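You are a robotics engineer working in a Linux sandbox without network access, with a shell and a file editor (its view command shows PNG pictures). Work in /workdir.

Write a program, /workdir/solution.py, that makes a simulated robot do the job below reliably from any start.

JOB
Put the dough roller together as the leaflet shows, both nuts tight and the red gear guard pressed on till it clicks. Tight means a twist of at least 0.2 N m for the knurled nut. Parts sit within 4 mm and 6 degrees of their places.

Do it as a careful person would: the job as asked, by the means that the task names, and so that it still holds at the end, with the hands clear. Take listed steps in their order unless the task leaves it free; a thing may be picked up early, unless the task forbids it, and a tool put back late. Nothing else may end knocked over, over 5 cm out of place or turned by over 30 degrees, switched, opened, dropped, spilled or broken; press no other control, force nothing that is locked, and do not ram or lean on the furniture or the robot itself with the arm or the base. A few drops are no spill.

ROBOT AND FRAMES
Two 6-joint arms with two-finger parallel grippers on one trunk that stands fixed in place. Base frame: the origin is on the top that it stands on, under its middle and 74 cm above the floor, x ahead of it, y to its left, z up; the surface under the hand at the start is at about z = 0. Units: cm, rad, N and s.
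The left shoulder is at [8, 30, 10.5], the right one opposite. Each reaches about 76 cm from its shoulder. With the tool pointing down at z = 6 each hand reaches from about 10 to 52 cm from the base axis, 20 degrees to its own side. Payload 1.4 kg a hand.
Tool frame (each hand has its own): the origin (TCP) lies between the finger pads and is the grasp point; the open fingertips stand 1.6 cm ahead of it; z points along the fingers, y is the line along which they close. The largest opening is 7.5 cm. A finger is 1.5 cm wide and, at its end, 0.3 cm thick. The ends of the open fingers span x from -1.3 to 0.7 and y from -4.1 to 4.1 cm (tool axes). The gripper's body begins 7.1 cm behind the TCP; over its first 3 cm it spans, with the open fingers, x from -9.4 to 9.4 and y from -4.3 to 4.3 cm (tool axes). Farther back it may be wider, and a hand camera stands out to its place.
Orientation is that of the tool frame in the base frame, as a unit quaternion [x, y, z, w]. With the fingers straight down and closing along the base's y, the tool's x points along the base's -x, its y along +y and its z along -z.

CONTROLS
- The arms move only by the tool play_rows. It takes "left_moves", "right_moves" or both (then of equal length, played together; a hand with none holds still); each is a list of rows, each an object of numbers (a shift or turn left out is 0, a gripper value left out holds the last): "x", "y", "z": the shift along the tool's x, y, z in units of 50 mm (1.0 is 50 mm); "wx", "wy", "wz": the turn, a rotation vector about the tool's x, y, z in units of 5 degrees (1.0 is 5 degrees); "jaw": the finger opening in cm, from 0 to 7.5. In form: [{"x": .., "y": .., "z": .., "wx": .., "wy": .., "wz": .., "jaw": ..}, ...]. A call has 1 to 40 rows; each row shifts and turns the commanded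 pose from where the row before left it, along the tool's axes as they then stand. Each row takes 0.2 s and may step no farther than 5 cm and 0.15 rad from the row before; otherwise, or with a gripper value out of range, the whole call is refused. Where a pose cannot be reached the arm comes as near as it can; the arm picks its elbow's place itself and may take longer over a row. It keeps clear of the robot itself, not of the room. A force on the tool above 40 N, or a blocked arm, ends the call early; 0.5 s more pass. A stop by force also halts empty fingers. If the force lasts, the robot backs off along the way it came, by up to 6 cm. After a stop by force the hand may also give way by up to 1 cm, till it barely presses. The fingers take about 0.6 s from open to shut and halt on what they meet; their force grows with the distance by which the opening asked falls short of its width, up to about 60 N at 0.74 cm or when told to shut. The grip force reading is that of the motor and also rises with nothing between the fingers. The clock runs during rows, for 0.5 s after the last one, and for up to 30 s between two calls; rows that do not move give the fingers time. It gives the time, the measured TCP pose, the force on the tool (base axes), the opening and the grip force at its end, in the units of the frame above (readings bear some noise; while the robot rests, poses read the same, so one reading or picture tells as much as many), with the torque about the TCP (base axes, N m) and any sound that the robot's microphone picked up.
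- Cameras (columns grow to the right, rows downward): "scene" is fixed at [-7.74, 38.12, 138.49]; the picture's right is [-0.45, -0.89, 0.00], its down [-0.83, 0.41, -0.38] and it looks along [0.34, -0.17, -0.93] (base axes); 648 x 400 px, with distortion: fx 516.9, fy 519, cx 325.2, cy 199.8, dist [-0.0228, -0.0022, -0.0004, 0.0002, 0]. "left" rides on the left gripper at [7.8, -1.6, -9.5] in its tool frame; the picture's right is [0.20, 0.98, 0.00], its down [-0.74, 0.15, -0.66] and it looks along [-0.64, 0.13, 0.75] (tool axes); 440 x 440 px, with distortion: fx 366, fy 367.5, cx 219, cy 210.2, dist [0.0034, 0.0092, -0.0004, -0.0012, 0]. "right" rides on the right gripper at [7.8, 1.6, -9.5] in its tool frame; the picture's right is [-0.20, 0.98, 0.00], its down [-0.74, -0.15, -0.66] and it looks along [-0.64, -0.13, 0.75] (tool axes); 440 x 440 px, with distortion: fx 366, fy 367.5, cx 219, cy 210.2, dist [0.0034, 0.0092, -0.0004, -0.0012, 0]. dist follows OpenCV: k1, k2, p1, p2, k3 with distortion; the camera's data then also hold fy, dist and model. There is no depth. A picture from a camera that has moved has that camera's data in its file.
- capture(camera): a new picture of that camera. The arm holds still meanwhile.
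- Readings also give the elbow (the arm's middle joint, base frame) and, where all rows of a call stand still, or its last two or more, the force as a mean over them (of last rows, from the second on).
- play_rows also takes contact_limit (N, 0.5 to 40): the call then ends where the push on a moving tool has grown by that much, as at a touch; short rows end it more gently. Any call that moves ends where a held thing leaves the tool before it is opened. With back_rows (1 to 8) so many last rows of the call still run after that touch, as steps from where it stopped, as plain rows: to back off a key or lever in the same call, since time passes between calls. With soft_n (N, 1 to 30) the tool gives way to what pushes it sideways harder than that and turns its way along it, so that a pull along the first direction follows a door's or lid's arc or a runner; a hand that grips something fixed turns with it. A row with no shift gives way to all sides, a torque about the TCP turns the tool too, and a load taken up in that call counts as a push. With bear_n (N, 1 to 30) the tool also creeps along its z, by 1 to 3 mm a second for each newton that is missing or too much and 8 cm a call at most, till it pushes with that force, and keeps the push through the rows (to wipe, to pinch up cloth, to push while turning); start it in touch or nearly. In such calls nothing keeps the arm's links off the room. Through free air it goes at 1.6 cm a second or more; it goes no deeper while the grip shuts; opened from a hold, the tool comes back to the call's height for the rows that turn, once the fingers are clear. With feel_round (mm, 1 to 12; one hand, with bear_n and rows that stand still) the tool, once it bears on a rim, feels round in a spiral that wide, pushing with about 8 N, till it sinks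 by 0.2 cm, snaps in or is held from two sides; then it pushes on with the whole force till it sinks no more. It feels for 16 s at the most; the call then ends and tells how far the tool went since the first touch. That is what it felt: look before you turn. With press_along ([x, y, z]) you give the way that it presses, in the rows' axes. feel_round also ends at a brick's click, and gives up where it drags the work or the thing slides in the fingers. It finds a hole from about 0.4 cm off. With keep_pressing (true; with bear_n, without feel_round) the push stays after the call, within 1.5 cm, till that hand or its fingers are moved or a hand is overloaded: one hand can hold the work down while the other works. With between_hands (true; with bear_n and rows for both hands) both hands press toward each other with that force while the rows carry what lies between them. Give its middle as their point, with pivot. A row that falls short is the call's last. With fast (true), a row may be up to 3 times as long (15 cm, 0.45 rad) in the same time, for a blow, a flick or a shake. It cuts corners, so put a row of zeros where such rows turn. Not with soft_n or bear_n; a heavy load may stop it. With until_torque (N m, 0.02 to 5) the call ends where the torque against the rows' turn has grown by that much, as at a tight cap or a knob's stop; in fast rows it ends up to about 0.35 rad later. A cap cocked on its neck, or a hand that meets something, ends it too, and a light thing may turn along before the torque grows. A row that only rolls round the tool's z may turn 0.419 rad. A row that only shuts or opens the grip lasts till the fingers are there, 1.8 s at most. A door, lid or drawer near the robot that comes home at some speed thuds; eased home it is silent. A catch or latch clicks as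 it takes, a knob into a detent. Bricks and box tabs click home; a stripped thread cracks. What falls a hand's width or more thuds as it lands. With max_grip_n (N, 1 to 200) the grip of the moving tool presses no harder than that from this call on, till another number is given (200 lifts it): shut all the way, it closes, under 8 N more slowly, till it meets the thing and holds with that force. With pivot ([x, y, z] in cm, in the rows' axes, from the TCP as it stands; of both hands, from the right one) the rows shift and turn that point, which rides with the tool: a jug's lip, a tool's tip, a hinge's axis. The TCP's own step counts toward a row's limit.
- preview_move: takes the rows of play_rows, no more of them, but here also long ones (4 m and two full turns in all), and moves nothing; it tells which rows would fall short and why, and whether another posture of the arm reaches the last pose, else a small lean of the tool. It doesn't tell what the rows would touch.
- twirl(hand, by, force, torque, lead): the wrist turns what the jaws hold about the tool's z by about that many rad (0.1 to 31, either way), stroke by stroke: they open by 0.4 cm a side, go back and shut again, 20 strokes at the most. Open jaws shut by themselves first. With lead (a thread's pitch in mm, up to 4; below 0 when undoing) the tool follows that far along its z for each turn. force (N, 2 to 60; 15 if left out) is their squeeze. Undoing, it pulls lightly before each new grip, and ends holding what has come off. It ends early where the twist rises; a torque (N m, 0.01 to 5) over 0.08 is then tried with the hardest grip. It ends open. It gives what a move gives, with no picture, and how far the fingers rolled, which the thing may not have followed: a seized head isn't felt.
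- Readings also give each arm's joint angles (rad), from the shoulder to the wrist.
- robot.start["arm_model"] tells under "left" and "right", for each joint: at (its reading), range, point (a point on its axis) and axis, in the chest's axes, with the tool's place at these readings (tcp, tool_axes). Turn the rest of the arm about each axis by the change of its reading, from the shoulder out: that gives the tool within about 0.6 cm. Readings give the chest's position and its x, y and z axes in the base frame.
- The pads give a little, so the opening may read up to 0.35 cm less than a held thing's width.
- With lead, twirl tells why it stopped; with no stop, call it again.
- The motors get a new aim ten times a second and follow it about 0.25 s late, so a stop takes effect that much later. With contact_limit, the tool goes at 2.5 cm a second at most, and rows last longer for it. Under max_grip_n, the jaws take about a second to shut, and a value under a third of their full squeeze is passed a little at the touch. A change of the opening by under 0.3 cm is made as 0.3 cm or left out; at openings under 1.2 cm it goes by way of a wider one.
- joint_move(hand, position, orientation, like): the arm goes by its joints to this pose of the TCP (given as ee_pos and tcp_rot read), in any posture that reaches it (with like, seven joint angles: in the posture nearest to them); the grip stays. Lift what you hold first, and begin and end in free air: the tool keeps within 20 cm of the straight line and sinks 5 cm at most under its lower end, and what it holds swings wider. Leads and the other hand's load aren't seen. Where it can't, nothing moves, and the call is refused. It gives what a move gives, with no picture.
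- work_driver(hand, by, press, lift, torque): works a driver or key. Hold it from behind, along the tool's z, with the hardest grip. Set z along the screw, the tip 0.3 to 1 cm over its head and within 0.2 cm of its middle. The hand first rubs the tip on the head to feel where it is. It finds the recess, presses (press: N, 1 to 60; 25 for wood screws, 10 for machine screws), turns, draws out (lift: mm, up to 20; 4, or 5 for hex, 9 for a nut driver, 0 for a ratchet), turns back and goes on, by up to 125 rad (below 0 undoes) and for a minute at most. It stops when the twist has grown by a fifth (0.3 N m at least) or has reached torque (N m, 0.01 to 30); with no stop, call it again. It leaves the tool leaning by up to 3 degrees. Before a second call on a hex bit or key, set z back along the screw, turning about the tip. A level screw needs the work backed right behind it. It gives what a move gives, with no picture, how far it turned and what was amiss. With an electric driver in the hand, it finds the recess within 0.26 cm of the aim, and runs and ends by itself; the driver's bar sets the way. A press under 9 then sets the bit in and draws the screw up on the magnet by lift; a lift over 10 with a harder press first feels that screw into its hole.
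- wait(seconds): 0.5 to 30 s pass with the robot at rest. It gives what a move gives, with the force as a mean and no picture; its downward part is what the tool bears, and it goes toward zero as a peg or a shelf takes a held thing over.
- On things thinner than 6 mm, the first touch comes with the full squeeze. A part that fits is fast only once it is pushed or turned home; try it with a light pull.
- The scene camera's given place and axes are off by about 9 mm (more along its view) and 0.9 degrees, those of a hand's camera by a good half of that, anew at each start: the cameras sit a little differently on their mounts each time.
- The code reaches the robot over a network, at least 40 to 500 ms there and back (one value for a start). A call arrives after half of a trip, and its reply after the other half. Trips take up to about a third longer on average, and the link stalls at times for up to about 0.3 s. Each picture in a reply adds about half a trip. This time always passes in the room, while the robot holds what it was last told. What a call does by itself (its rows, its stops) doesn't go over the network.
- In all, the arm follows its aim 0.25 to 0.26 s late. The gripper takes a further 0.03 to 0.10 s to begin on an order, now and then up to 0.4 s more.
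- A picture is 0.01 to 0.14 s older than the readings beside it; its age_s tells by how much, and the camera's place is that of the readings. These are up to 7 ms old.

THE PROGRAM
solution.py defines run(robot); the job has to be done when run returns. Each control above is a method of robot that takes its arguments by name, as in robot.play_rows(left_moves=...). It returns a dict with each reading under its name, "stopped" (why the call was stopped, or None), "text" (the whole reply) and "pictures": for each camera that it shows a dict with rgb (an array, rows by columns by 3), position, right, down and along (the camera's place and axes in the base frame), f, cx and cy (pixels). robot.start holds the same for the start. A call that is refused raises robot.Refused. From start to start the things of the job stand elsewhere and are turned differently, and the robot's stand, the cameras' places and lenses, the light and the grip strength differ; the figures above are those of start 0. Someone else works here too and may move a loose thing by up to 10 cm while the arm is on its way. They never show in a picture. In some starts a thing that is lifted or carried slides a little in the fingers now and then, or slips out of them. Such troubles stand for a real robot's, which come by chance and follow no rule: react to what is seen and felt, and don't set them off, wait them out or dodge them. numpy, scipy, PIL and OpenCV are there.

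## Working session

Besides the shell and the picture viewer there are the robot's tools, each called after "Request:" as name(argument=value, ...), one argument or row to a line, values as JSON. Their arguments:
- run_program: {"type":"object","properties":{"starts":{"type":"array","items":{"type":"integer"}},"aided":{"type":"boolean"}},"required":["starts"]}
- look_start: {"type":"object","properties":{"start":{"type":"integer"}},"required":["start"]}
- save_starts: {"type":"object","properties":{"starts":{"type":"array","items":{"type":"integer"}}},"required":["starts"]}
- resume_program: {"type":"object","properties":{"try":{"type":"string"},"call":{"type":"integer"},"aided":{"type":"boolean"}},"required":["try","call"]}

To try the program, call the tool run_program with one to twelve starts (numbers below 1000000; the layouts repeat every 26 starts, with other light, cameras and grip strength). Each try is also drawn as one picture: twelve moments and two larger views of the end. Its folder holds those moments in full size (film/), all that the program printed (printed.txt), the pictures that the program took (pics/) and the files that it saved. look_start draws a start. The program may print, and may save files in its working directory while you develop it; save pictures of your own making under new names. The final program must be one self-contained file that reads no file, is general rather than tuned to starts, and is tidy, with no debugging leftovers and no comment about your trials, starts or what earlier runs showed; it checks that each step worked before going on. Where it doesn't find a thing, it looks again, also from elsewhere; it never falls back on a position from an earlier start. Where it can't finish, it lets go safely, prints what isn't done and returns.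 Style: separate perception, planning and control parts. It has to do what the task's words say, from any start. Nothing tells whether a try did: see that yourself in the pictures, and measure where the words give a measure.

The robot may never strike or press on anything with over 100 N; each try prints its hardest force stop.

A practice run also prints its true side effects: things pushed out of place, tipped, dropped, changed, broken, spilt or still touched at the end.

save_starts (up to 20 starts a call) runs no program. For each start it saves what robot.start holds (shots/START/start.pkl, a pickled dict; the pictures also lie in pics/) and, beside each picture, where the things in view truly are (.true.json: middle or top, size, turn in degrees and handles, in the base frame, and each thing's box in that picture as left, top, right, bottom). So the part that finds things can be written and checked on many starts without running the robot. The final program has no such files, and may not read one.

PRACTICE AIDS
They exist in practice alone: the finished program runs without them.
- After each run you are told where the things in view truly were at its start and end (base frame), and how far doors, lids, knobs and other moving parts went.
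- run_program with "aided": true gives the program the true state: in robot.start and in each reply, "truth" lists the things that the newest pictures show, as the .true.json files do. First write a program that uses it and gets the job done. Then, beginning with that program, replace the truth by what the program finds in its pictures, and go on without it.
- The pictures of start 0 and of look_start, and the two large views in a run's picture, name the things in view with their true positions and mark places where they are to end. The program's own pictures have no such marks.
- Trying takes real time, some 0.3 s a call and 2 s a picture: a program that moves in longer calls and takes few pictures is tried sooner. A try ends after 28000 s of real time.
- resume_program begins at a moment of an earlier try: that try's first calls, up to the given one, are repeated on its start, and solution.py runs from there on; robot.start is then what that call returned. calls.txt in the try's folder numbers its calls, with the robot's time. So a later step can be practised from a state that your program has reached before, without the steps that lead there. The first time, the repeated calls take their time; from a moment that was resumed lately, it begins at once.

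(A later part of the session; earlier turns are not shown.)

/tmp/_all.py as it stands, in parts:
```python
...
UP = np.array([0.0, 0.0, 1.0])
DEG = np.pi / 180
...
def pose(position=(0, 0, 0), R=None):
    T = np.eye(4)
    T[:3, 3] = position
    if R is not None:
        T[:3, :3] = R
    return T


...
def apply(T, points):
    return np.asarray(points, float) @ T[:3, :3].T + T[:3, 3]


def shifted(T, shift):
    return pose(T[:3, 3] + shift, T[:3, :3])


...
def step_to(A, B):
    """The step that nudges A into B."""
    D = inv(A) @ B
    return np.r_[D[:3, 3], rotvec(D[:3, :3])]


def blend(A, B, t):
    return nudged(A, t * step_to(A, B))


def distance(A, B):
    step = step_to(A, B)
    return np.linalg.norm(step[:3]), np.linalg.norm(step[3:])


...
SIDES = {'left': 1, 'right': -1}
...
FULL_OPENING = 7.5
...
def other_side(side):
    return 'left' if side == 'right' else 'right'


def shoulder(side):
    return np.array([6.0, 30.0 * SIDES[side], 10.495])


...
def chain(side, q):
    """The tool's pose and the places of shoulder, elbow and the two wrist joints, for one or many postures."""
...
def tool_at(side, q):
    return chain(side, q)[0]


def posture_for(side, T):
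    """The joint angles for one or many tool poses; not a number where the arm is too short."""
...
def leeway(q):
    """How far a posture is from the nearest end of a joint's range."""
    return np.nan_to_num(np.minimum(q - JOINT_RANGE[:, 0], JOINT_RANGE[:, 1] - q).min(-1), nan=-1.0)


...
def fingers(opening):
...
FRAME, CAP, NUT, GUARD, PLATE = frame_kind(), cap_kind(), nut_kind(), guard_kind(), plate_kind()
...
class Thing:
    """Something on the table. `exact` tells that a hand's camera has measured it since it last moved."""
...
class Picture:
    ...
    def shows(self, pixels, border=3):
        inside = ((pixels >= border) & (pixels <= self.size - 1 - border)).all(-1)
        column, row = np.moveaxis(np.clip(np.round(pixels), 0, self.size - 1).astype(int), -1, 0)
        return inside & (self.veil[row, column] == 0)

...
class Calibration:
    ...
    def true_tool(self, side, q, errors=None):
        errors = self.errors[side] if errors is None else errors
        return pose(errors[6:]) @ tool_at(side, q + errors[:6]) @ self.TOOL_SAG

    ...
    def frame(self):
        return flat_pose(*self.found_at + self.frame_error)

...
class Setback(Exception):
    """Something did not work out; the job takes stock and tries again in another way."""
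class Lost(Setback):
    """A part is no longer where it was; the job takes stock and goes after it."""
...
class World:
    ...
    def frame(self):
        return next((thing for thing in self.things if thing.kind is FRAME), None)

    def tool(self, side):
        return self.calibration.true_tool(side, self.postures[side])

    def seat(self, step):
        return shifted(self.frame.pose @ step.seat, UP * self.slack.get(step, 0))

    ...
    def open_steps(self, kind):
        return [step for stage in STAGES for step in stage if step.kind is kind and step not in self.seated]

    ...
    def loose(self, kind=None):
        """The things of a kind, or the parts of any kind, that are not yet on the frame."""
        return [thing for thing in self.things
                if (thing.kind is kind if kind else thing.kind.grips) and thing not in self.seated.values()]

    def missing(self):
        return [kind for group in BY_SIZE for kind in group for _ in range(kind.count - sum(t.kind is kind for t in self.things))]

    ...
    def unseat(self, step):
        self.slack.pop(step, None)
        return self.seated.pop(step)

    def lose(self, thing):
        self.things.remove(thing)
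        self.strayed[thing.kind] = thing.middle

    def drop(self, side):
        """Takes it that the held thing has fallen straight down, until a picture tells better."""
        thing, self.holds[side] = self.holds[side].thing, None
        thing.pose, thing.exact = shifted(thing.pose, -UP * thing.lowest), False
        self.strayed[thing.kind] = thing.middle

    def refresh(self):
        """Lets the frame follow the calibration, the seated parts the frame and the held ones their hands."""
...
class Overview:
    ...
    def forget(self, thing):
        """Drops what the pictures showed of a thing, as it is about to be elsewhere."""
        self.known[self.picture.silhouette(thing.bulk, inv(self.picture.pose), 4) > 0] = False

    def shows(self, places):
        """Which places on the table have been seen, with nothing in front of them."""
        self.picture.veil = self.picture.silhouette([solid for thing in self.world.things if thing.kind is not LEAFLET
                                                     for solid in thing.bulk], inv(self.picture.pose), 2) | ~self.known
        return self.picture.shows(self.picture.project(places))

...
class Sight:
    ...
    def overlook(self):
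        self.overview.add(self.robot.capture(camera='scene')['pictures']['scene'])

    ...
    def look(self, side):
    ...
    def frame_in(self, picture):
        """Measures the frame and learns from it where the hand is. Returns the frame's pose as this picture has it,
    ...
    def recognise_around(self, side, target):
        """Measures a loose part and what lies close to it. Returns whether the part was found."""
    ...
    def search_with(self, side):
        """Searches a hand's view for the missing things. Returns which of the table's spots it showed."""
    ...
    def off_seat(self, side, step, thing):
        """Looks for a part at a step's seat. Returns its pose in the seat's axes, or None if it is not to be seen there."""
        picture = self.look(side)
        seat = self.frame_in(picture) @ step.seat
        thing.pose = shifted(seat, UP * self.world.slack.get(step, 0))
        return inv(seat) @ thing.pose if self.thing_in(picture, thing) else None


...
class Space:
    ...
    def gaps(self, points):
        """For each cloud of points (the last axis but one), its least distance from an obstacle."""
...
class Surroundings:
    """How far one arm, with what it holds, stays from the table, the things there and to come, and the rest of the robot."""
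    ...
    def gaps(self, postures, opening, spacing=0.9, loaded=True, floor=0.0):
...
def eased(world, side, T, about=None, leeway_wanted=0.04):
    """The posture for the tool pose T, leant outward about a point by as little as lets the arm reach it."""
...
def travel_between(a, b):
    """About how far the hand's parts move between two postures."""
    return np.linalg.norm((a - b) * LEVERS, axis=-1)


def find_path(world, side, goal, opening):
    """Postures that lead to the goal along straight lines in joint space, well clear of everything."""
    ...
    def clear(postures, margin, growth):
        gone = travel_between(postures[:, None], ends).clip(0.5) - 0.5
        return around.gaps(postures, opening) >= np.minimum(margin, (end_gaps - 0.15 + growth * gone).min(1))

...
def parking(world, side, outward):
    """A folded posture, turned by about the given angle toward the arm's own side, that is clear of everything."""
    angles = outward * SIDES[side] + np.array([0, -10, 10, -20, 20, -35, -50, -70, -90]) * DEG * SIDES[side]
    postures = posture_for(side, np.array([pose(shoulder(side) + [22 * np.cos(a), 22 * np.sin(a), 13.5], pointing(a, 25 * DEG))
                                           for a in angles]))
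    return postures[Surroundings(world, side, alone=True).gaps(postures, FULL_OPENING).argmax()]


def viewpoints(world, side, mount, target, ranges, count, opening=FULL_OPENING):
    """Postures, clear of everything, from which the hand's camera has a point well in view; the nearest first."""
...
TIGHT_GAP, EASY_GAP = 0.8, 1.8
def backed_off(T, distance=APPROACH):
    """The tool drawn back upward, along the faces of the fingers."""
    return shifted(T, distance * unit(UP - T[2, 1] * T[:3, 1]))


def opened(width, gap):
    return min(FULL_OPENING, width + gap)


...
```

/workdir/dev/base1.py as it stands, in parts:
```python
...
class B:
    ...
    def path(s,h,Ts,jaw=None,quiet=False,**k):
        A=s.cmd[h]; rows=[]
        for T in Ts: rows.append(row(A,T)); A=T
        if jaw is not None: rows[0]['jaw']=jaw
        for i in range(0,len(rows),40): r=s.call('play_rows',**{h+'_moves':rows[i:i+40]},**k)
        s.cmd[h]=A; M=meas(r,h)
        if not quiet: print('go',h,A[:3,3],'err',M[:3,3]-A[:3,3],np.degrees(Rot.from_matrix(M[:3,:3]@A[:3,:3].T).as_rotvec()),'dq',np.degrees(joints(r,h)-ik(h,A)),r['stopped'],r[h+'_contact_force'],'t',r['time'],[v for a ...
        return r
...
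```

```bash
cd /workdir; cat /tmp/p0.txt /tmp/p1.txt | sort -n | tail -4 | cut -c1-200
cat > src/j_arms.py <<'EOF'


# ======================================================================================
# Control: moving the arms
# ======================================================================================

def row_for(step):
    return dict(zip(('x', 'y', 'z', 'wx', 'wy', 'wz'), map(float, np.r_[step[:3] / 5, step[3:] / (5 * DEG)])))


def rows_between(A, B):
    shift, turn = distance(A, B)
    poses = [blend(A, B, t) for t in np.linspace(0, 1, int(max(shift / 4.8, turn / 0.145)) + 2)]
    return [row_for(step_to(a, b)) for a, b in zip(poses, poses[1:])]


def paced(count):
    """Shares of a way of `count` full steps, with shorter steps at both ends."""
    rows = int(np.ceil(count)) + 3
    steps = np.minimum(np.minimum(np.arange(1, rows + 1), np.arange(rows, 0, -1)), 3.0)
    return np.cumsum(steps) / steps.sum()


class Arms:
    """Moves the arms. Every move starts from the measured pose, so an error left by one is made good by the next."""

    def __init__(self, robot, world):
        self.robot, self.world, self.read, self.asked, self.forces, self.sounds = robot, world, {}, {}, {}, ''
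        self.take(robot.start)

    def take(self, reply):
        self.sounds += str(reply.get('heard') or '')
        for side in SIDES:
            self.world.openings[side], self.forces[side] = reply[side + '_opening'], np.array(reply[side + '_contact_force'])
            self.note(side, pose(reply[side + '_ee_pos'], Rotation.from_quat(reply[side + '_tcp_rot']).as_matrix()))

    def note(self, side, read):
        self.read[side], self.world.postures[side] = read, posture_for(side, read)
        self.world.refresh()

    def send(self, side, rows, **options):
        try:
            reply = self.robot.play_rows(**{side + '_moves': rows}, **options)
        except self.robot.Refused as refusal:
            raise Setback('a move was refused: %s' % refusal)
        self.take(reply)
        hold = self.world.holds[side]
        if hold and self.world.openings[side] < min(0.4 * hold.width, 0.5):
            self.world.drop(side)
            raise Lost('the %s slipped out of the fingers' % hold.thing.kind.name)
        return reply

    def play(self, side, poses, jaw=None, pressing=False, **options):
        """Takes the tool through poses, given as they are to read. Returns why it stopped early, if it did.
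        After `pressing`, or where the arm fell short, the next move starts from the last pose asked."""
        start = self.asked.pop(side, self.read[side])
        rows = [row for a, b in zip([start] + poses, poses) for row in rows_between(a, b)]
        if jaw is not None:
            rows[0]['jaw'] = float(jaw)
        for k in range(0, len(rows), 40):
            reply = self.send(side, rows[k:k + 40], **options)
            if reply['stopped']:
                return reply['stopped']
        if pressing or any('out of reach' in key for key in reply):
            self.asked[side] = poses[-1]
        return None

    def set_jaw(self, side, opening, **options):
        self.send(side, [{'jaw': float(opening)}, {}], **options)

    def shut_on(self, side, width, squeeze=200):
        """Shuts the fingers. Returns whether they have met something of this width."""
        self.set_jaw(side, 0, max_grip_n=squeeze)
        return max(width - 0.55, 0.4 * width) < self.world.openings[side] < width + 0.3

    def follow(self, side, postures, jaw=None):
        """Goes along straight lines in joint space."""
        poses = []
        for a, b in zip([self.world.postures[side], *postures], postures):
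            tools = tool_at(side, np.linspace(a, b, 9))
            shift, turn = 8 * np.max([distance(*pair) for pair in zip(tools, tools[1:])], 0)
            poses += list(tool_at(side, a + paced(max(shift / 3.5, turn / 0.13))[:, None] * (b - a)))
        return self.play(side, poses, jaw)

    def is_at(self, side, posture):
        shift, turn = distance(self.read[side], tool_at(side, posture))
        return shift < 1.5 and turn < 4 * DEG

    def travel(self, side, goal, jaw=None):
        """Goes to a posture by a free path."""
        if goal is None:
            raise Setback('the %s arm does not reach' % side)
        for _ in range(3):
            stopped = self.follow(side, find_path(self.world, side, goal, max(self.world.openings[side], jaw or 0)), jaw)
            if stopped:
                raise Setback('the %s arm was stopped: %s' % (side, stopped))
            if self.is_at(side, goal):
                return
        raise Setback('the %s arm fell short' % side)

    def travel_to(self, side, T, jaw=None):
        self.travel(side, eased(self.world, side, T), jaw)

    def park(self, side, outward=65 * DEG):
        goal = parking(self.world, side, outward)
        if not self.is_at(side, goal):
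            self.travel(side, goal)

    def reading_for(self, side, T):
        posture = self.world.calibration.posture(side, T)
        if leeway(posture) < -0.04:
            raise Setback('the %s arm does not reach' % side)
        return tool_at(side, posture)

    def glide(self, side, T, pace=1.5, jaw=None, **options):
        """Goes to a true pose in a straight line, by `pace` cm a row at most."""
        start, goal = self.read[side], self.reading_for(side, T)
        shift, turn = distance(start, goal)
        count = int(max(shift / pace, turn / 0.07)) + 1
        return self.play(side, [blend(start, goal, (k + 1) / count) for k in range(count)], jaw, **options)

    def rise(self, side, height):
        """Draws the tool back upward, leaning it where the arm would not reach otherwise."""
        goal = eased(self.world, side, backed_off(self.world.tool(side), height), 0.01)
        if goal is not None:
            self.glide(side, self.world.calibration.true_tool(side, goal))

    def through(self, side, poses, **options):
        return self.play(side, [self.reading_for(side, T) for T in poses], **options)

    def feel_to(self, side, T, limit, pace=0.5):
        """Glides until something stops the tool. The joints' friction can feign a touch, so it tries again while it gets on."""
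        for attempt in range(5):
            before = self.world.tool(side)
            if not self.glide(side, T, pace, contact_limit=limit):
                return True
            if attempt and distance(before, self.world.tool(side))[0] < 0.2:
                break
        return False

    def tap(self, side, T, depth, stir=0.0):
        """Shakes the joints' friction off just above the pose T, then sinks below it by `depth`. With `stir` it goes on
        in a spiral that wide, so that a part that has landed beside its hole finds it."""
        fading, share = np.linspace(0.9, 0, 10), np.linspace(0, 1, 21 if stir else 1)[1:]
        shifts = [(0, 0, 0.3)] * 2 + [(0.55 * f * np.cos(14 * f), 0.55 * f * np.sin(14 * f), 0.3) for f in fading]
        shifts += [(0, 0, z) for z in np.linspace(0.3, -depth, 8)[1:]]
        shifts += [(stir * min(1, 2 * s, 6 - 6 * s) * np.cos(18 * s), stir * min(1, 2 * s, 6 - 6 * s) * np.sin(18 * s), -depth) for s in share]
        top = self.reading_for(side, T)
        return self.play(side, [shifted(top, shift) for shift in shifts], pressing=True)

    def press(self, side, depth):
        """Asks the tool to go lower than it was last asked to; against something firm, that makes it press harder."""
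        return self.play(side, [shifted(self.asked.get(side, self.read[side]), -UP * depth)], pressing=True)

    def unload(self, side):
        """Stops pressing, and stays where the tool is."""
        if side in self.asked:
            self.play(side, [self.read[side]])
EOF
cat > src/k_scout.py <<'EOF'


# ======================================================================================
# Control: looking for things
# ======================================================================================

SURVEY_ANGLES = (65 * DEG, 20 * DEG, 105 * DEG)


def sits(kind, off):
    """Whether a part with this pose in its seat's axes is in its place."""
    corners = kind.shape.corners
    moved = apply(off, corners) - corners
    return np.linalg.norm(moved.mean(0)) < 0.45 and np.linalg.norm(moved, axis=1).max() < 0.75


class Scout:
    """Moves the arms so that the cameras show what is needed. One arm works at a time, while the other is parked."""

    def __init__(self, world, arms, sight):
        self.world, self.arms, self.sight, self.overview = world, arms, sight, sight.overview
        self.working, self.searched = None, []

    def stand_back(self, outward=SURVEY_ANGLES[0]):
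        for side in sorted(SIDES, key=lambda side: side != self.working):
            self.arms.park(side, outward)

    def take_stock(self):
        self.sight.overlook()
        self.overview.take_stock()

    def survey(self):
        """Finds what is on the table, moving the arms out of the fixed camera's way."""
        self.overview.take_stock()
        for side in SIDES:
            self.arms.rise(side, max(0, 20 - self.world.tool(side)[2, 3]))
        for angle in SURVEY_ANGLES:
            self.stand_back(angle)
            self.world.things.clear()
            self.take_stock()
            if not any(kind.grips or kind is FRAME for kind in self.world.missing()):
                break

    def view(self, target, sides, used=()):
        """Brings the camera of one of these arms to where it shows a point, away from the postures used before.
        Returns that arm's side, or None."""
        for ranges, side in itertools.product(((20, 30), (30, 50), (45, 75)), sides):
            postures = viewpoints(self.world, side, self.sight.mounts[side], target, ranges, len(used))
            postures = [q for q in postures if all(travel_between(q, other) > 14 for other in used)]
            if postures:
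                self.arms.park(other_side(side))
                self.working = side
                self.arms.travel(side, postures[0])
                return side
        return None

    def views(self, target, sides, count):
        """Goes to one view of a point after the other, and yields the side of the arm that has it."""
        used = []
        while len(used) < count and (side := self.view(target, sides, used)):
            used.append(self.world.postures[side])
            yield side

    def nearer_first(self, point):
        return sorted(SIDES, key=lambda side: np.linalg.norm(point - shoulder(side)))

    def take_over(self, side):
        """Lets an arm work. The first time, it looks at the frame from a few places to learn how its readings are off."""
        self.arms.park(other_side(side))
        self.working, calibration = side, self.world.calibration
        for _ in () if calibration.count(side) else self.views(self.world.frame.middle, [side], 7):
            self.sight.frame_in(self.sight.look(side))
            if calibration.count(side) >= 3:
                break

    def inspect(self, thing, hop):
        """Measures a loose part closely: from above the grip that is planned, or else from wherever it shows."""
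        side = hop.side if hop else self.nearer_first(thing.middle)[0]
        self.take_over(side)
        above = eased(self.world, side, backed_off(hop.start @ hop.grip.pose, 7)) if hop else None
        if above is not None and Surroundings(self.world, side).gaps(above[None], FULL_OPENING)[0] > 0.8:
            self.arms.travel(side, above, max(4.0, opened(hop.grip.width, EASY_GAP)))
            if self.sight.recognise_around(side, thing):
                return
        if not any(self.sight.recognise_around(side, thing) for _ in self.views(thing.middle, [side], 1)):
            self.overview.refuted.append(thing)
            self.overview.forget(thing)
            self.world.lose(thing)
            raise Lost('the %s is not where it was' % thing.kind.name)

    def confirm(self, side, step):
        """Checks that the part that has just been let go sits in its place."""
        thing, seen = self.world.seated[step], None
        for _ in itertools.chain([side], self.views(thing.middle, [side], 2)):
            off = self.sight.off_seat(side, step, thing)
            if off is not None:
                if sits(thing.kind, off):
                    return
                seen = off
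        self.world.unseat(step)
        if seen is None:
            self.world.lose(thing)
            raise Lost('the %s is not to be seen on the frame' % thing.kind.name)
        thing.pose = self.world.seat(step) @ seen
        raise Setback('the %s does not sit in its place' % thing.kind.name)

    def find(self, kind):
        """Sees to it that a loose thing of this kind is known: by the fixed camera if it can, or else by the hands' cameras."""
        for angle in SURVEY_ANGLES:
            if not self.world.loose(kind):
                self.stand_back(angle)
                self.take_stock()
        if not self.world.loose(kind) and not self.hunt(kind):
            self.overview.refuted.clear()
            raise Setback('no %s is to be found' % kind.name)

    def found_seated(self, step):
        """Looks whether a part that has gone astray has ended up in its place after all."""
        world, thing = self.world, Thing(step.kind, self.world.seat(step))
        for side in self.views(thing.middle, self.nearer_first(thing.middle), 2):
            off = self.sight.off_seat(side, step, thing, 0.5)
            if off is not None:
                thing.pose = world.seat(step) @ off
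                world.things.append(thing)
                if sits(thing.kind, off) and not step.catch:
                    world.seated[step] = thing
                return True
        return False

    def hunt(self, kind):
        """Looks over the table with the hands' cameras: first where the fixed one cannot see, and where the part was lost."""
        world, spots = self.world, self.world.spots
        doubt = np.where(self.overview.shows(spots), 0.1, 1.0)
        if kind in world.strayed:
            near_frame = world.frame and np.linalg.norm((world.strayed[kind] - world.frame.middle)[:2]) < 14
            if near_frame and any(self.found_seated(step) for step in world.open_steps(kind)):
                return True
            doubt *= 1 + 20 * np.exp(-np.linalg.norm((spots - world.strayed[kind])[:, :2], axis=1) / 8)
        close = cKDTree(spots).query_ball_point(spots, 7)
        for _ in range(8):
            for shown in self.searched:
                doubt[cKDTree(shown).query(spots)[0] < 0.1] *= 0.2
            target = np.argmax([doubt[some].sum() for some in close])
            self.searched = [spots[close[target]]]
            if side := self.view(spots[target], self.nearer_first(spots[target])):
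                self.searched.append(spots[self.sight.search_with(side)])
                if world.loose(kind):
                    return True
        return False
EOF
```

```text
22  L0.2 L0.7 | L0.6 | L0.2 L1.2 | L0.1 | L0.3 R3.2 | L0.2s41 L1.3s41 | L0.6 | L1.3 R3.0 |  25s paths 15s ahead 5s
23  R1.2 R1.7 | R1.2 | R1.5 none | R5.3 L3.1 L3.1 L3.1 L3.1 L3.1 L3.1 L3.1 FAIL handwheel roll seat | R4.0 R4.0 R4.0 R4.0 R4.0 R4.0 R4.0 R4.0 FAIL cap seat | L5.3 L5.3 L5.3 L5.3 L5.3 L5.3 L5.3 L5.3 FA
24  R0.5 R8.1 L0.4 | L0.4 | R0.3 R8.4 L0.3 | L0.4 | L0.3 R0.5 | L0.2s41 L0.4s41 | none | R3.1 R2.7 R2.6 R2.6 R2.6 R2.6 R2.6 R2.6 FAIL plate seat |  55s paths 18s ahead 4s
25  L0.1 L0.3 | L0.4 | R1.0 R1.2 | L0.3 | L0.3 L0.4 | L0.2s41 L0.5s36 | L6.6 | L0.0 R3.0 |  25s paths 18s ahead 3s
```

```bash
cd /workdir; ls -la src old exp dev; wc -l src/*.py; cat src/a_geometry.py src/b_kinematics.py
```

```text
dev:
total 188912
drwxr-xr-x  2 agent agent      4096 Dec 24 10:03 .
drwxr-xr-x 10 agent agent      4096 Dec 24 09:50 ..
-rw-r--r--  1 agent agent      1787 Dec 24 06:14 base0.py
-rw-r--r--  1 agent agent      6567 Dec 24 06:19 base1.py
-rw-r--r--  1 agent agent      2228 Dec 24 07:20 c1.py
-rw-r--r--  1 agent agent       402 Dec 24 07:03 c2.py
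-rw-r--r--  1 agent agent      2403 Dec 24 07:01 c3.py
-rw-r--r--  1 agent agent      2647 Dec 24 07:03 c4.py
-rw-r--r--  1 agent agent      1190 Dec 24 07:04 c5.py
-rw-r--r--  1 agent agent      3139 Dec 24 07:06 c6.py
-rw-r--r--  1 agent agent      7116 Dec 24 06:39 fit0.py
-rw-r--r--  1 agent agent      1541 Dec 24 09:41 h1.py
-rw-r--r--  1 agent agent      1606 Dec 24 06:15 kin0.py
-rw-r--r--  1 agent agent      3484 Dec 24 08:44 lib.py
-rw-r--r--  1 agent agent      3903 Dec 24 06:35 m_finger.py
-rw-r--r--  1 agent agent      1953 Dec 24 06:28 m_frame.py
-rw-r--r--  1 agent agent      4171 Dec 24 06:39 m_parts.py
-rw-r--r--  1 agent agent       525 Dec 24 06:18 mont.py
-rw-r--r--  1 agent agent       732 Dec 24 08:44 n1.py
-rw-r--r--  1 agent agent       998 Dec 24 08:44 n2.py
-rw-r--r--  1 agent agent      2133 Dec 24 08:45 n3.py
-rw-r--r--  1 agent agent       765 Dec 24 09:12 n4.py
-rw-r--r--  1 agent agent 143403396 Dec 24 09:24 partviews.pkl
-rw-r--r--  1 agent agent      2351 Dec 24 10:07 plan.py
-rw-r--r--  1 agent agent      2055 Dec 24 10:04 plan2.py
-rw-r--r--  1 agent agent      2603 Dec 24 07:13 reach.py
-rw-r--r--  1 agent agent       499 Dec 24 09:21 s1.py
-rw-r--r--  1 agent agent       676 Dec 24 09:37 s10.py
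-rw-r--r--  1 agent agent       555 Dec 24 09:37 s11.py
-rw-r--r--  1 agent agent       617 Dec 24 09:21 s2.py
-rw-r--r--  1 agent agent      1073 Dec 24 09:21 s3.py
-rw-r--r--  1 agent agent      2890 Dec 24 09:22 s4.py
-rw-r--r--  1 agent agent      2020 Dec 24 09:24 s5.py
-rw-r--r--  1 agent agent      1006 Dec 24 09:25 s6.py
-rw-r--r--  1 agent agent      2094 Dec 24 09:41 s7.py
-rw-r--r--  1 agent agent       836 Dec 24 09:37 s8.py
-rw-r--r--  1 agent agent       648 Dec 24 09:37 s9.py
-rw-r--r--  1 agent agent  49861772 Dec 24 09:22 scenes.pkl
-rw-r--r--  1 agent agent      2464 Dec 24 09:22 sv.py
-rw-r--r--  1 agent agent       272 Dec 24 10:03 t1.py
-rw-r--r--  1 agent agent       823 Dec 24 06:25 zoom.py

exp:
total 84
drwxr-xr-x  2 agent agent 4096 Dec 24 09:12 .
drwxr-xr-x 10 agent agent 4096 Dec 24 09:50 ..
-rw-r--r--  1 agent agent 6690 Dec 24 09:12 aid.py
-rw-r--r--  1 agent agent 1052 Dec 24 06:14 e1.py
-rw-r--r--  1 agent agent 1478 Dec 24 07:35 e10.py
-rw-r--r--  1 agent agent  860 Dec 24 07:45 e11.py
-rw-r--r--  1 agent agent 1747 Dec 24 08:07 e12.py
-rw-r--r--  1 agent agent 1740 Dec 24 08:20 e13.py
-rw-r--r--  1 agent agent 2215 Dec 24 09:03 e14.py
-rw-r--r--  1 agent agent 1595 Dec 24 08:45 e15.py
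-rw-r--r--  1 agent agent 1567 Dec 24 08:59 e16.py
-rw-r--r--  1 agent agent 1228 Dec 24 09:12 e17.py
-rw-r--r--  1 agent agent  492 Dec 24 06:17 e2.py
-rw-r--r--  1 agent agent 1799 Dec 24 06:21 e3.py
-rw-r--r--  1 agent agent 1830 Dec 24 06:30 e4.py
-rw-r--r--  1 agent agent 1243 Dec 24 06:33 e5.py
-rw-r--r--  1 agent agent 2267 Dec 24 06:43 e6.py
-rw-r--r--  1 agent agent 2635 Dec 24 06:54 e7.py
-rw-r--r--  1 agent agent 1998 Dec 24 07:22 e8.py
-rw-r--r--  1 agent agent 1744 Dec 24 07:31 e9.py

old:
total 32
drwxr-xr-x  3 agent agent 4096 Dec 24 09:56 .
drwxr-xr-x 10 agent agent 4096 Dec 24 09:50 ..
-rw-r--r--  1 agent agent 5557 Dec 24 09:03 j_arms.py
-rw-r--r--  1 agent agent 8360 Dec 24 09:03 k_job.py
drwxr-xr-x  2 agent agent 4096 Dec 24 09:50 src_ctx4

src:
total 132
drwxr-xr-x  2 agent agent  4096 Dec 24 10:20 .
drwxr-xr-x 10 agent agent  4096 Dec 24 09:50 ..
-rw-r--r--  1 agent agent  8672 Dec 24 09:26 a_geometry.py
-rw-r--r--  1 agent agent  5722 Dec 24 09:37 b_kinematics.py
-rw-r--r--  1 agent agent 12827 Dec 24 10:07 c_parts.py
-rw-r--r--  1 agent agent 11162 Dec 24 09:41 d_edges.py
-rw-r--r--  1 agent agent  9991 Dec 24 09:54 d_tints.py
-rw-r--r--  1 agent agent  3103 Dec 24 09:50 e_calibration.py
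-rw-r--r--  1 agent agent  3744 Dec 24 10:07 f_world.py
-rw-r--r--  1 agent agent 11845 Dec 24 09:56 g_sight.py
-rw-r--r--  1 agent agent  9619 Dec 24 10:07 h_space.py
-rw-r--r--  1 agent agent 13419 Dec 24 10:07 i_grips.py
-rw-r--r--  1 agent agent  7636 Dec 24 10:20 j_arms.py
-rw-r--r--  1 agent agent  7190 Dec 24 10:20 k_scout.py
   245 src/a_geometry.py
   127 src/b_kinematics.py
   240 src/c_parts.py
   224 src/d_edges.py
   173 src/d_tints.py
    63 src/e_calibration.py
    94 src/f_world.py
   211 src/g_sight.py
   180 src/h_space.py
   246 src/i_grips.py
   158 src/j_arms.py
   149 src/k_scout.py
  2110 total
"""Assembles the dough roller as its leaflet shows.

Lengths are in cm, angles in rad, forces in N. A pose is a 4 x 4 matrix.
"""
import functools
import itertools
from dataclasses import dataclass, field

import cv2
import numpy as np
from scipy.optimize import least_squares, linear_sum_assignment
from scipy.sparse.csgraph import dijkstra
from scipy.spatial import ConvexHull, cKDTree
from scipy.spatial.transform import Rotation

# ======================================================================================
# Geometry
# ======================================================================================

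UP = np.array([0.0, 0.0, 1.0])
DEG = np.pi / 180


def rot_x(a):
    c, s = np.cos(a), np.sin(a)
    return np.array([[1, 0, 0], [0, c, -s], [0, s, c]])


def rot_y(a):
    c, s = np.cos(a), np.sin(a)
    return np.array([[c, 0, s], [0, 1, 0], [-s, 0, c]])


def rot_z(a):
    c, s = np.cos(a), np.sin(a)
    return np.array([[c, -s, 0], [s, c, 0], [0, 0, 1]])


def rot_of(vector):
    return cv2.Rodrigues(np.asarray(vector, float))[0]


def rotvec(R):
    return Rotation.from_matrix(R).as_rotvec()


def pose(position=(0, 0, 0), R=None):
    T = np.eye(4)
    T[:3, 3] = position
    if R is not None:
        T[:3, :3] = R
    return T


def flat_pose(x, y, yaw, z=0.0):
    return pose((x, y, z), rot_z(yaw))


def inv(T):
    return pose(-T[:3, :3].T @ T[:3, 3], T[:3, :3].T)


def apply(T, points):
    return np.asarray(points, float) @ T[:3, :3].T + T[:3, 3]


def shifted(T, shift):
    return pose(T[:3, 3] + shift, T[:3, :3])


def turned(T, about, yaw):
    """T turned about the upright line through a point."""
    return pose(about, rot_z(yaw)) @ shifted(T, -about)


def nudged(T, step):
    """T moved by a shift and a rotation vector, both in its own axes."""
    return T @ pose(step[:3], rot_of(step[3:]))


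def step_to(A, B):
    """The step that nudges A into B."""
    D = inv(A) @ B
    return np.r_[D[:3, 3], rotvec(D[:3, :3])]


def blend(A, B, t):
    return nudged(A, t * step_to(A, B))


def distance(A, B):
    step = step_to(A, B)
    return np.linalg.norm(step[:3]), np.linalg.norm(step[3:])


def yaw_of(T):
    return np.arctan2(T[1, 0], T[0, 0])


def tilt_of(T):
    return np.arccos(np.clip(T[2, 2], -1, 1))


def wrapped(angle, period=2 * np.pi):
    return (angle + period / 2) % period - period / 2


def unit(v):
    return v / np.maximum(np.linalg.norm(v, axis=-1, keepdims=True), 1e-12)


def orthonormal(M):
    U, _, V = np.linalg.svd(M)
    return U @ V


class Solid:
    """A convex body between two rings of corners; a smooth one has no edges along its side."""

    def __init__(self, low, high, paint, smooth=False):
        self.low, self.high = np.array(low, float), np.array(high, float)
        self.paint, self.smooth = paint, smooth
        self.corners = np.vstack([self.low, self.high])
        self.middle = self.corners.mean(0)
        self.radius = np.linalg.norm(self.corners - self.middle, axis=1).max()
        ahead_low, ahead_high = np.roll(self.low, -1, 0), np.roll(self.high, -1, 0)
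        sides = np.cross(ahead_high - self.low, self.high - ahead_low)
        ends = [np.cross(ring, np.roll(ring, -1, 0)).sum(0) for ring in (self.low, self.high)]
        anchors = np.vstack([(self.low + ahead_high) / 2, self.low[:1], self.high[:1]])
        normals = unit(np.vstack([sides] + ends))
        self.normals = normals * np.sign(((anchors - self.middle) * normals).sum(1))[:, None]
        self.offsets = (self.corners @ self.normals.T).max(0)

    def depth(self, points):
        """How far the points lie outside (below 0: inside)."""
        return (points @ self.normals.T - self.offsets).max(-1)

    def entry(self, eye, rays):
        """The multiple of each ray at which it enters, or infinity."""
        gap = self.offsets - self.normals @ eye
        rate = rays @ self.normals.T
        rate = np.where(np.abs(rate) < 1e-12, 1e-12, rate)
        t = gap / rate
        enter = np.where(rate < 0, t, -np.inf).max(1)
        leave = np.where(rate > 0, t, np.inf).min(1)
        return np.where((enter < leave) & (leave > 0), enter, np.inf)

    def moved(self, T):
        return Solid(apply(T, self.low), apply(T, self.high), self.paint, self.smooth)


def ring(outline, axis, at):
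    return np.insert(np.array(outline, float), axis, at, axis=1)


def prism(outline, axis, start, end, paint):
    return Solid(ring(outline, axis, start), ring(outline, axis, end), paint)


def box(xs, ys, zs, paint):
    return prism([(xs[0], ys[0]), (xs[1], ys[0]), (xs[1], ys[1]), (xs[0], ys[1])], 2, *zs, paint)


def circle(centre, radius, sides=24):
    a = np.arange(sides) * 2 * np.pi / sides
    return np.array(centre) + radius * np.c_[np.cos(a), np.sin(a)]


def rod(centre, radius, axis, start, end, paint, end_radius=None, sides=24):
    return Solid(ring(circle(centre, radius, sides), axis, start),
                 ring(circle(centre, end_radius or radius, sides), axis, end), paint, smooth=True)


class Shape:
    """A rigid body made of convex solids, with points spread along the edges that a picture shows."""

    def __init__(self, solids, marks=(), spacing=0.15, like=None):
        self.solids = solids
        self.corners = np.vstack([s.corners for s in solids])
        self.low, self.high = self.corners.min(0), self.corners.max(0)
        self.middle = (self.low + self.high) / 2
        self.radius = np.linalg.norm(self.corners - self.middle, axis=1).max()
        starts, ends, sides, drawn = [], [], [], []
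        for s in solids:
            count = len(s.low)
            starts += [s.low, s.high, s.low]
            ends += [np.roll(s.low, -1, 0), np.roll(s.high, -1, 0), s.high]
            beside = np.stack([np.roll(s.normals[:count], 1, 0), s.normals[:count]], 1)
            sides += [np.zeros((2 * count, 2, 3)), beside * s.smooth]
            drawn += [False] * (3 * count)
        for outline in marks:
            starts.append(outline)
            ends.append(np.roll(outline, -1, 0))
            sides.append(np.zeros((len(outline), 2, 3)))
            drawn += [True] * len(outline)
        starts, ends, sides = np.vstack(starts), np.vstack(ends), np.vstack(sides)
        spans = ends - starts
        if like is None:
            counts = np.maximum(1, np.round(np.linalg.norm(spans, axis=1) / spacing)).astype(int)
            edge = np.repeat(np.arange(len(counts)), counts)
            share = np.concatenate([(np.arange(n) + 0.5) / n for n in counts])
            true = np.array(drawn)[edge] | self._on_edge(
                starts[edge] + share[:, None] * spans[edge], unit(spans[edge]), sides[edge].any((1, 2)))
            self.edge, self.share = edge[true], share[true]
        else:
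            self.edge, self.share = like.edge, like.share
        self.points = starts[self.edge] + self.share[:, None] * spans[self.edge]
        self.tangents = unit(spans[self.edge])
        self.sides = sides[self.edge]
        self.smooth = self.sides.any((1, 2))

    def _on_edge(self, points, tangents, smooth):
        """False where an edge of one solid is buried in the body or lies in a flat face of it."""
        u = unit(np.cross(tangents, [0.31, 0.57, 0.76]))
        v = np.cross(tangents, u)
        inside = np.zeros(len(points), int)
        for a in np.arange(16) * np.pi / 8:
            inside += self.depth(points + 0.01 * (np.cos(a) * u + np.sin(a) * v)) < 0
        return (inside < 15) & (smooth | (inside != 8))

    def depth(self, points):
        return np.min([s.depth(points) for s in self.solids], 0)

    def cast(self, eye, rays):
        """For each ray from the eye, the multiple at which it meets the body, and which solid it meets."""
        nearest, which = np.full(len(rays), np.inf), np.full(len(rays), -1)
        ways = unit(rays)
        for k, s in enumerate(self.solids):
            to = s.middle - eye
            near = np.flatnonzero(to @ to - (ways @ to) ** 2 < s.radius ** 2)
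            if len(near):
                t = s.entry(eye, rays[near])
                closer = t < nearest[near]
                nearest[near[closer]], which[near[closer]] = t[closer], k
        return nearest, which

    def hides(self, eye, points, slack=0.0):
        rays = points - eye
        return self.cast(eye, rays)[0] < 1 - slack / np.linalg.norm(rays, axis=1)

    def seen_from(self, eye):
        """The indices of the edge points that the body itself leaves in view."""
        facing = np.einsum('nij,nj->ni', self.sides, self.points - eye)
        index = np.flatnonzero(~self.smooth | (facing[:, 0] * facing[:, 1] < 0))
        return index[~self.hides(eye, self.points[index], 0.05)]


# ======================================================================================
# The robot's build
# ======================================================================================

SIDES = {'left': 1, 'right': -1}
JOINT_RANGE = np.array([[-2.58, 3.01], [-1.53, 2.05], [0.035, 3.05], [-1.535, 1.535], [0.035, 3.1], [-2.059, 2.059]])
UPPER_ARM, FOREARM, WRIST = 26.4, np.array([24.5, 0.0, 6.0]), 7.4
HAND = np.array([-4.4, 0.0, -16.63])
DOWN = np.diag([-1.0, 1.0, -1.0])
FULL_OPENING = 7.5
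FINGERTIP = 1.64


def other_side(side):
    return 'left' if side == 'right' else 'right'


def shoulder(side):
    return np.array([6.0, 30.0 * SIDES[side], 10.495])


def turns(axis, angles):
    """A stack of rotations about one of the three axes."""
    c, s = np.cos(angles), np.sin(angles)
    R = np.zeros(np.shape(angles) + (3, 3))
    i, j = (axis + 1) % 3, (axis + 2) % 3
    R[..., axis, axis], R[..., i, i], R[..., j, j], R[..., j, i], R[..., i, j] = 1, c, c, s, -s
    return R


def chain(side, q):
    """The tool's pose and the places of shoulder, elbow and the two wrist joints, for one or many postures."""
    q, s = np.moveaxis(np.asarray(q, float), -1, 0), SIDES[side]
    R = turns(2, -s * q[0])
    joints = [shoulder(side) + R @ [2.0, 0, 0]]
    for angle, link in ((q[1], [0, 0, UPPER_ARM]), (q[2] - np.pi / 2, FOREARM), (q[3] - np.pi / 2, [0, 0, -WRIST])):
        R = R @ turns(1, angle)
        joints.append(joints[-1] + R @ link)
    R = R @ turns(0, s * (q[4] - np.pi / 2)) @ turns(2, s * q[5])
    T = np.zeros(R.shape[:-2] + (4, 4))
    T[..., :3, :3], T[..., :3, 3], T[..., 3, 3] = R @ DOWN, joints[-1] + R @ HAND, 1
    return T, np.stack(joints, -2)


def tool_at(side, q):
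    return chain(side, q)[0]


def posture_for(side, T):
    """The joint angles for one or many tool poses; not a number where the arm is too short."""
    s, R = SIDES[side], T[..., :3, :3] @ DOWN
    wrist = T[..., :3, 3] - R @ HAND - shoulder(side)
    bearing = np.arctan2(wrist[..., 1], wrist[..., 0])
    R = turns(2, -bearing) @ R
    roll = -np.arcsin(np.clip(R[..., 1, 2], -1, 1))
    pitch, spin = np.arctan2(R[..., 0, 2], R[..., 2, 2]), np.arctan2(R[..., 1, 0], R[..., 1, 1])
    out = np.hypot(wrist[..., 0], wrist[..., 1]) - 2 + WRIST * np.sin(pitch)
    up = wrist[..., 2] + WRIST * np.cos(pitch)
    fore = np.linalg.norm(FOREARM)
    cosine = (out ** 2 + up ** 2 - UPPER_ARM ** 2 - fore ** 2) / (2 * UPPER_ARM * fore)
    bend = np.arccos(np.where(np.abs(cosine) <= 1, cosine, np.nan))
    lean = np.arctan2(out, up) - np.arctan2(fore * np.sin(bend), UPPER_ARM + fore * np.cos(bend))
    elbow = bend + np.arctan2(FOREARM[2], FOREARM[0])
    return np.stack([-s * bearing, lean, elbow, pitch + np.pi - lean - elbow, np.pi / 2 + s * roll, s * spin], -1)


def leeway(q):
    """How far a posture is from the nearest end of a joint's range."""
    return np.nan_to_num(np.minimum(q - JOINT_RANGE[:, 0], JOINT_RANGE[:, 1] - q).min(-1), nan=-1.0)


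def pointing(yaw, pitch=0.0):
    """The tool's axes with the fingers down, leaning by the pitch toward the yaw's direction."""
    return rot_z(yaw) @ DOWN @ rot_y(-pitch)


# Sections through a finger: z, its two bounds in x, and its inner and outer face beyond half the opening.
FINGER_SECTIONS = np.array([
    [1.64, -0.405, 0.662, 0.0, 0.28], [0.5, -1.473, 0.667, 0.0, 0.49], [-0.8, -2.627, 0.671, 0.063, 0.697],
    [-2.0, -3.725, 0.676, 0.142, 1.137], [-3.2, -4.803, 0.681, 0.214, 1.651], [-4.4, -6.553, 0.685, 0.299, 2.141],
    [-5.5, -8.583, 0.69, 0.225, 2.653]])


@functools.lru_cache(200)
def fingers(opening):
    solids = []
    for s in (-1, 1):
        rings = [ring([(x, s * (opening / 2 + y)) for x, y in ((x0, y0), (x1, y0), (x1, y1), (x0, y1))], 2, z)
                 for z, x0, x1, y0, y1 in FINGER_SECTIONS]
        solids += [Solid(low, high, 'hand') for low, high in zip(rings, rings[1:])]
    return Shape(solids, spacing=0.12)


def beam(start, end, half_width):
    """A box around the line between two points."""
    along = unit(np.array(end, float) - start)
    u = unit(np.cross(along, [0.01, 0.02, 1.0]))
    square = half_width * (circle((0, 0), 1.08, 8) @ [u, np.cross(along, u)])
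    return Solid(start + square - along * half_width * 0.7, end + square + along * half_width * 0.7, 'arm')


def hand_solids(side, opening):
    """The gripper with its camera, in the tool's axes."""
    y = -1.6 * SIDES[side]
    wide = max(4.3, opening / 2 + 2.7)
    return fingers(round(opening, 1)).solids + [
        box((-9.4, 0.7), (-4.3, 4.3), (-10.1, -6.3), 'hand'), rod((-4.4, 0), 3.4, 2, -20, -10.1, 'hand', sides=8),
        box((6.2, 9.4), (y - 1.6, y + 1.6), (-11.8, -8.2), 'hand'), beam(np.array([-2, 0, -13.5]), np.array([7, y, -11.2]), 1.0)
    ] + [box((-9.2, 0.7), (s * opening / 2, s * wide), (-7.1, -5.5), 'hand') for s in BOTH]


def arm_solids(side, q, opening):
    T, joints = chain(side, q)
    plane = rot_z(-SIDES[side] * q[0])
    bend = joints[1] + plane @ rot_y(q[1] + q[2] - np.pi / 2) @ (FOREARM * UP)
    motor = joints[3] + plane @ rot_y(q[1:4].sum() - np.pi) @ [6.0, 0, 0]
    line = [*joints[:2], bend, *joints[2:], motor]
    links = [beam(a, b, width) for a, b, width in zip(line, line[1:], (4.2, 5.2, 4.2, 3.6, 3.4))]
    return links + [solid.moved(T) for solid in hand_solids(side, opening)]


FEET = Shape([box((2.5, 9.5), (y - 9.95, y + 9.95), (0, 0.2), 'arm') for y in (-30, 30)] + [rod((0, 0), 5.0, 2, 0, 4, 'arm')], spacing=0.5)
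COLUMNS = [rod(shoulder(side)[:2], 4.8, 2, 0, 14, 'arm', sides=12) for side in SIDES]
MAST = [beam(4 * UP, np.array([-16, 0, 56]), 3.0), beam(np.array([-16, 0, 56]), np.array([-9, 0, 72]), 3.0),
        box((-16, -5), (-6, 6), (62, 75), 'arm')]
```

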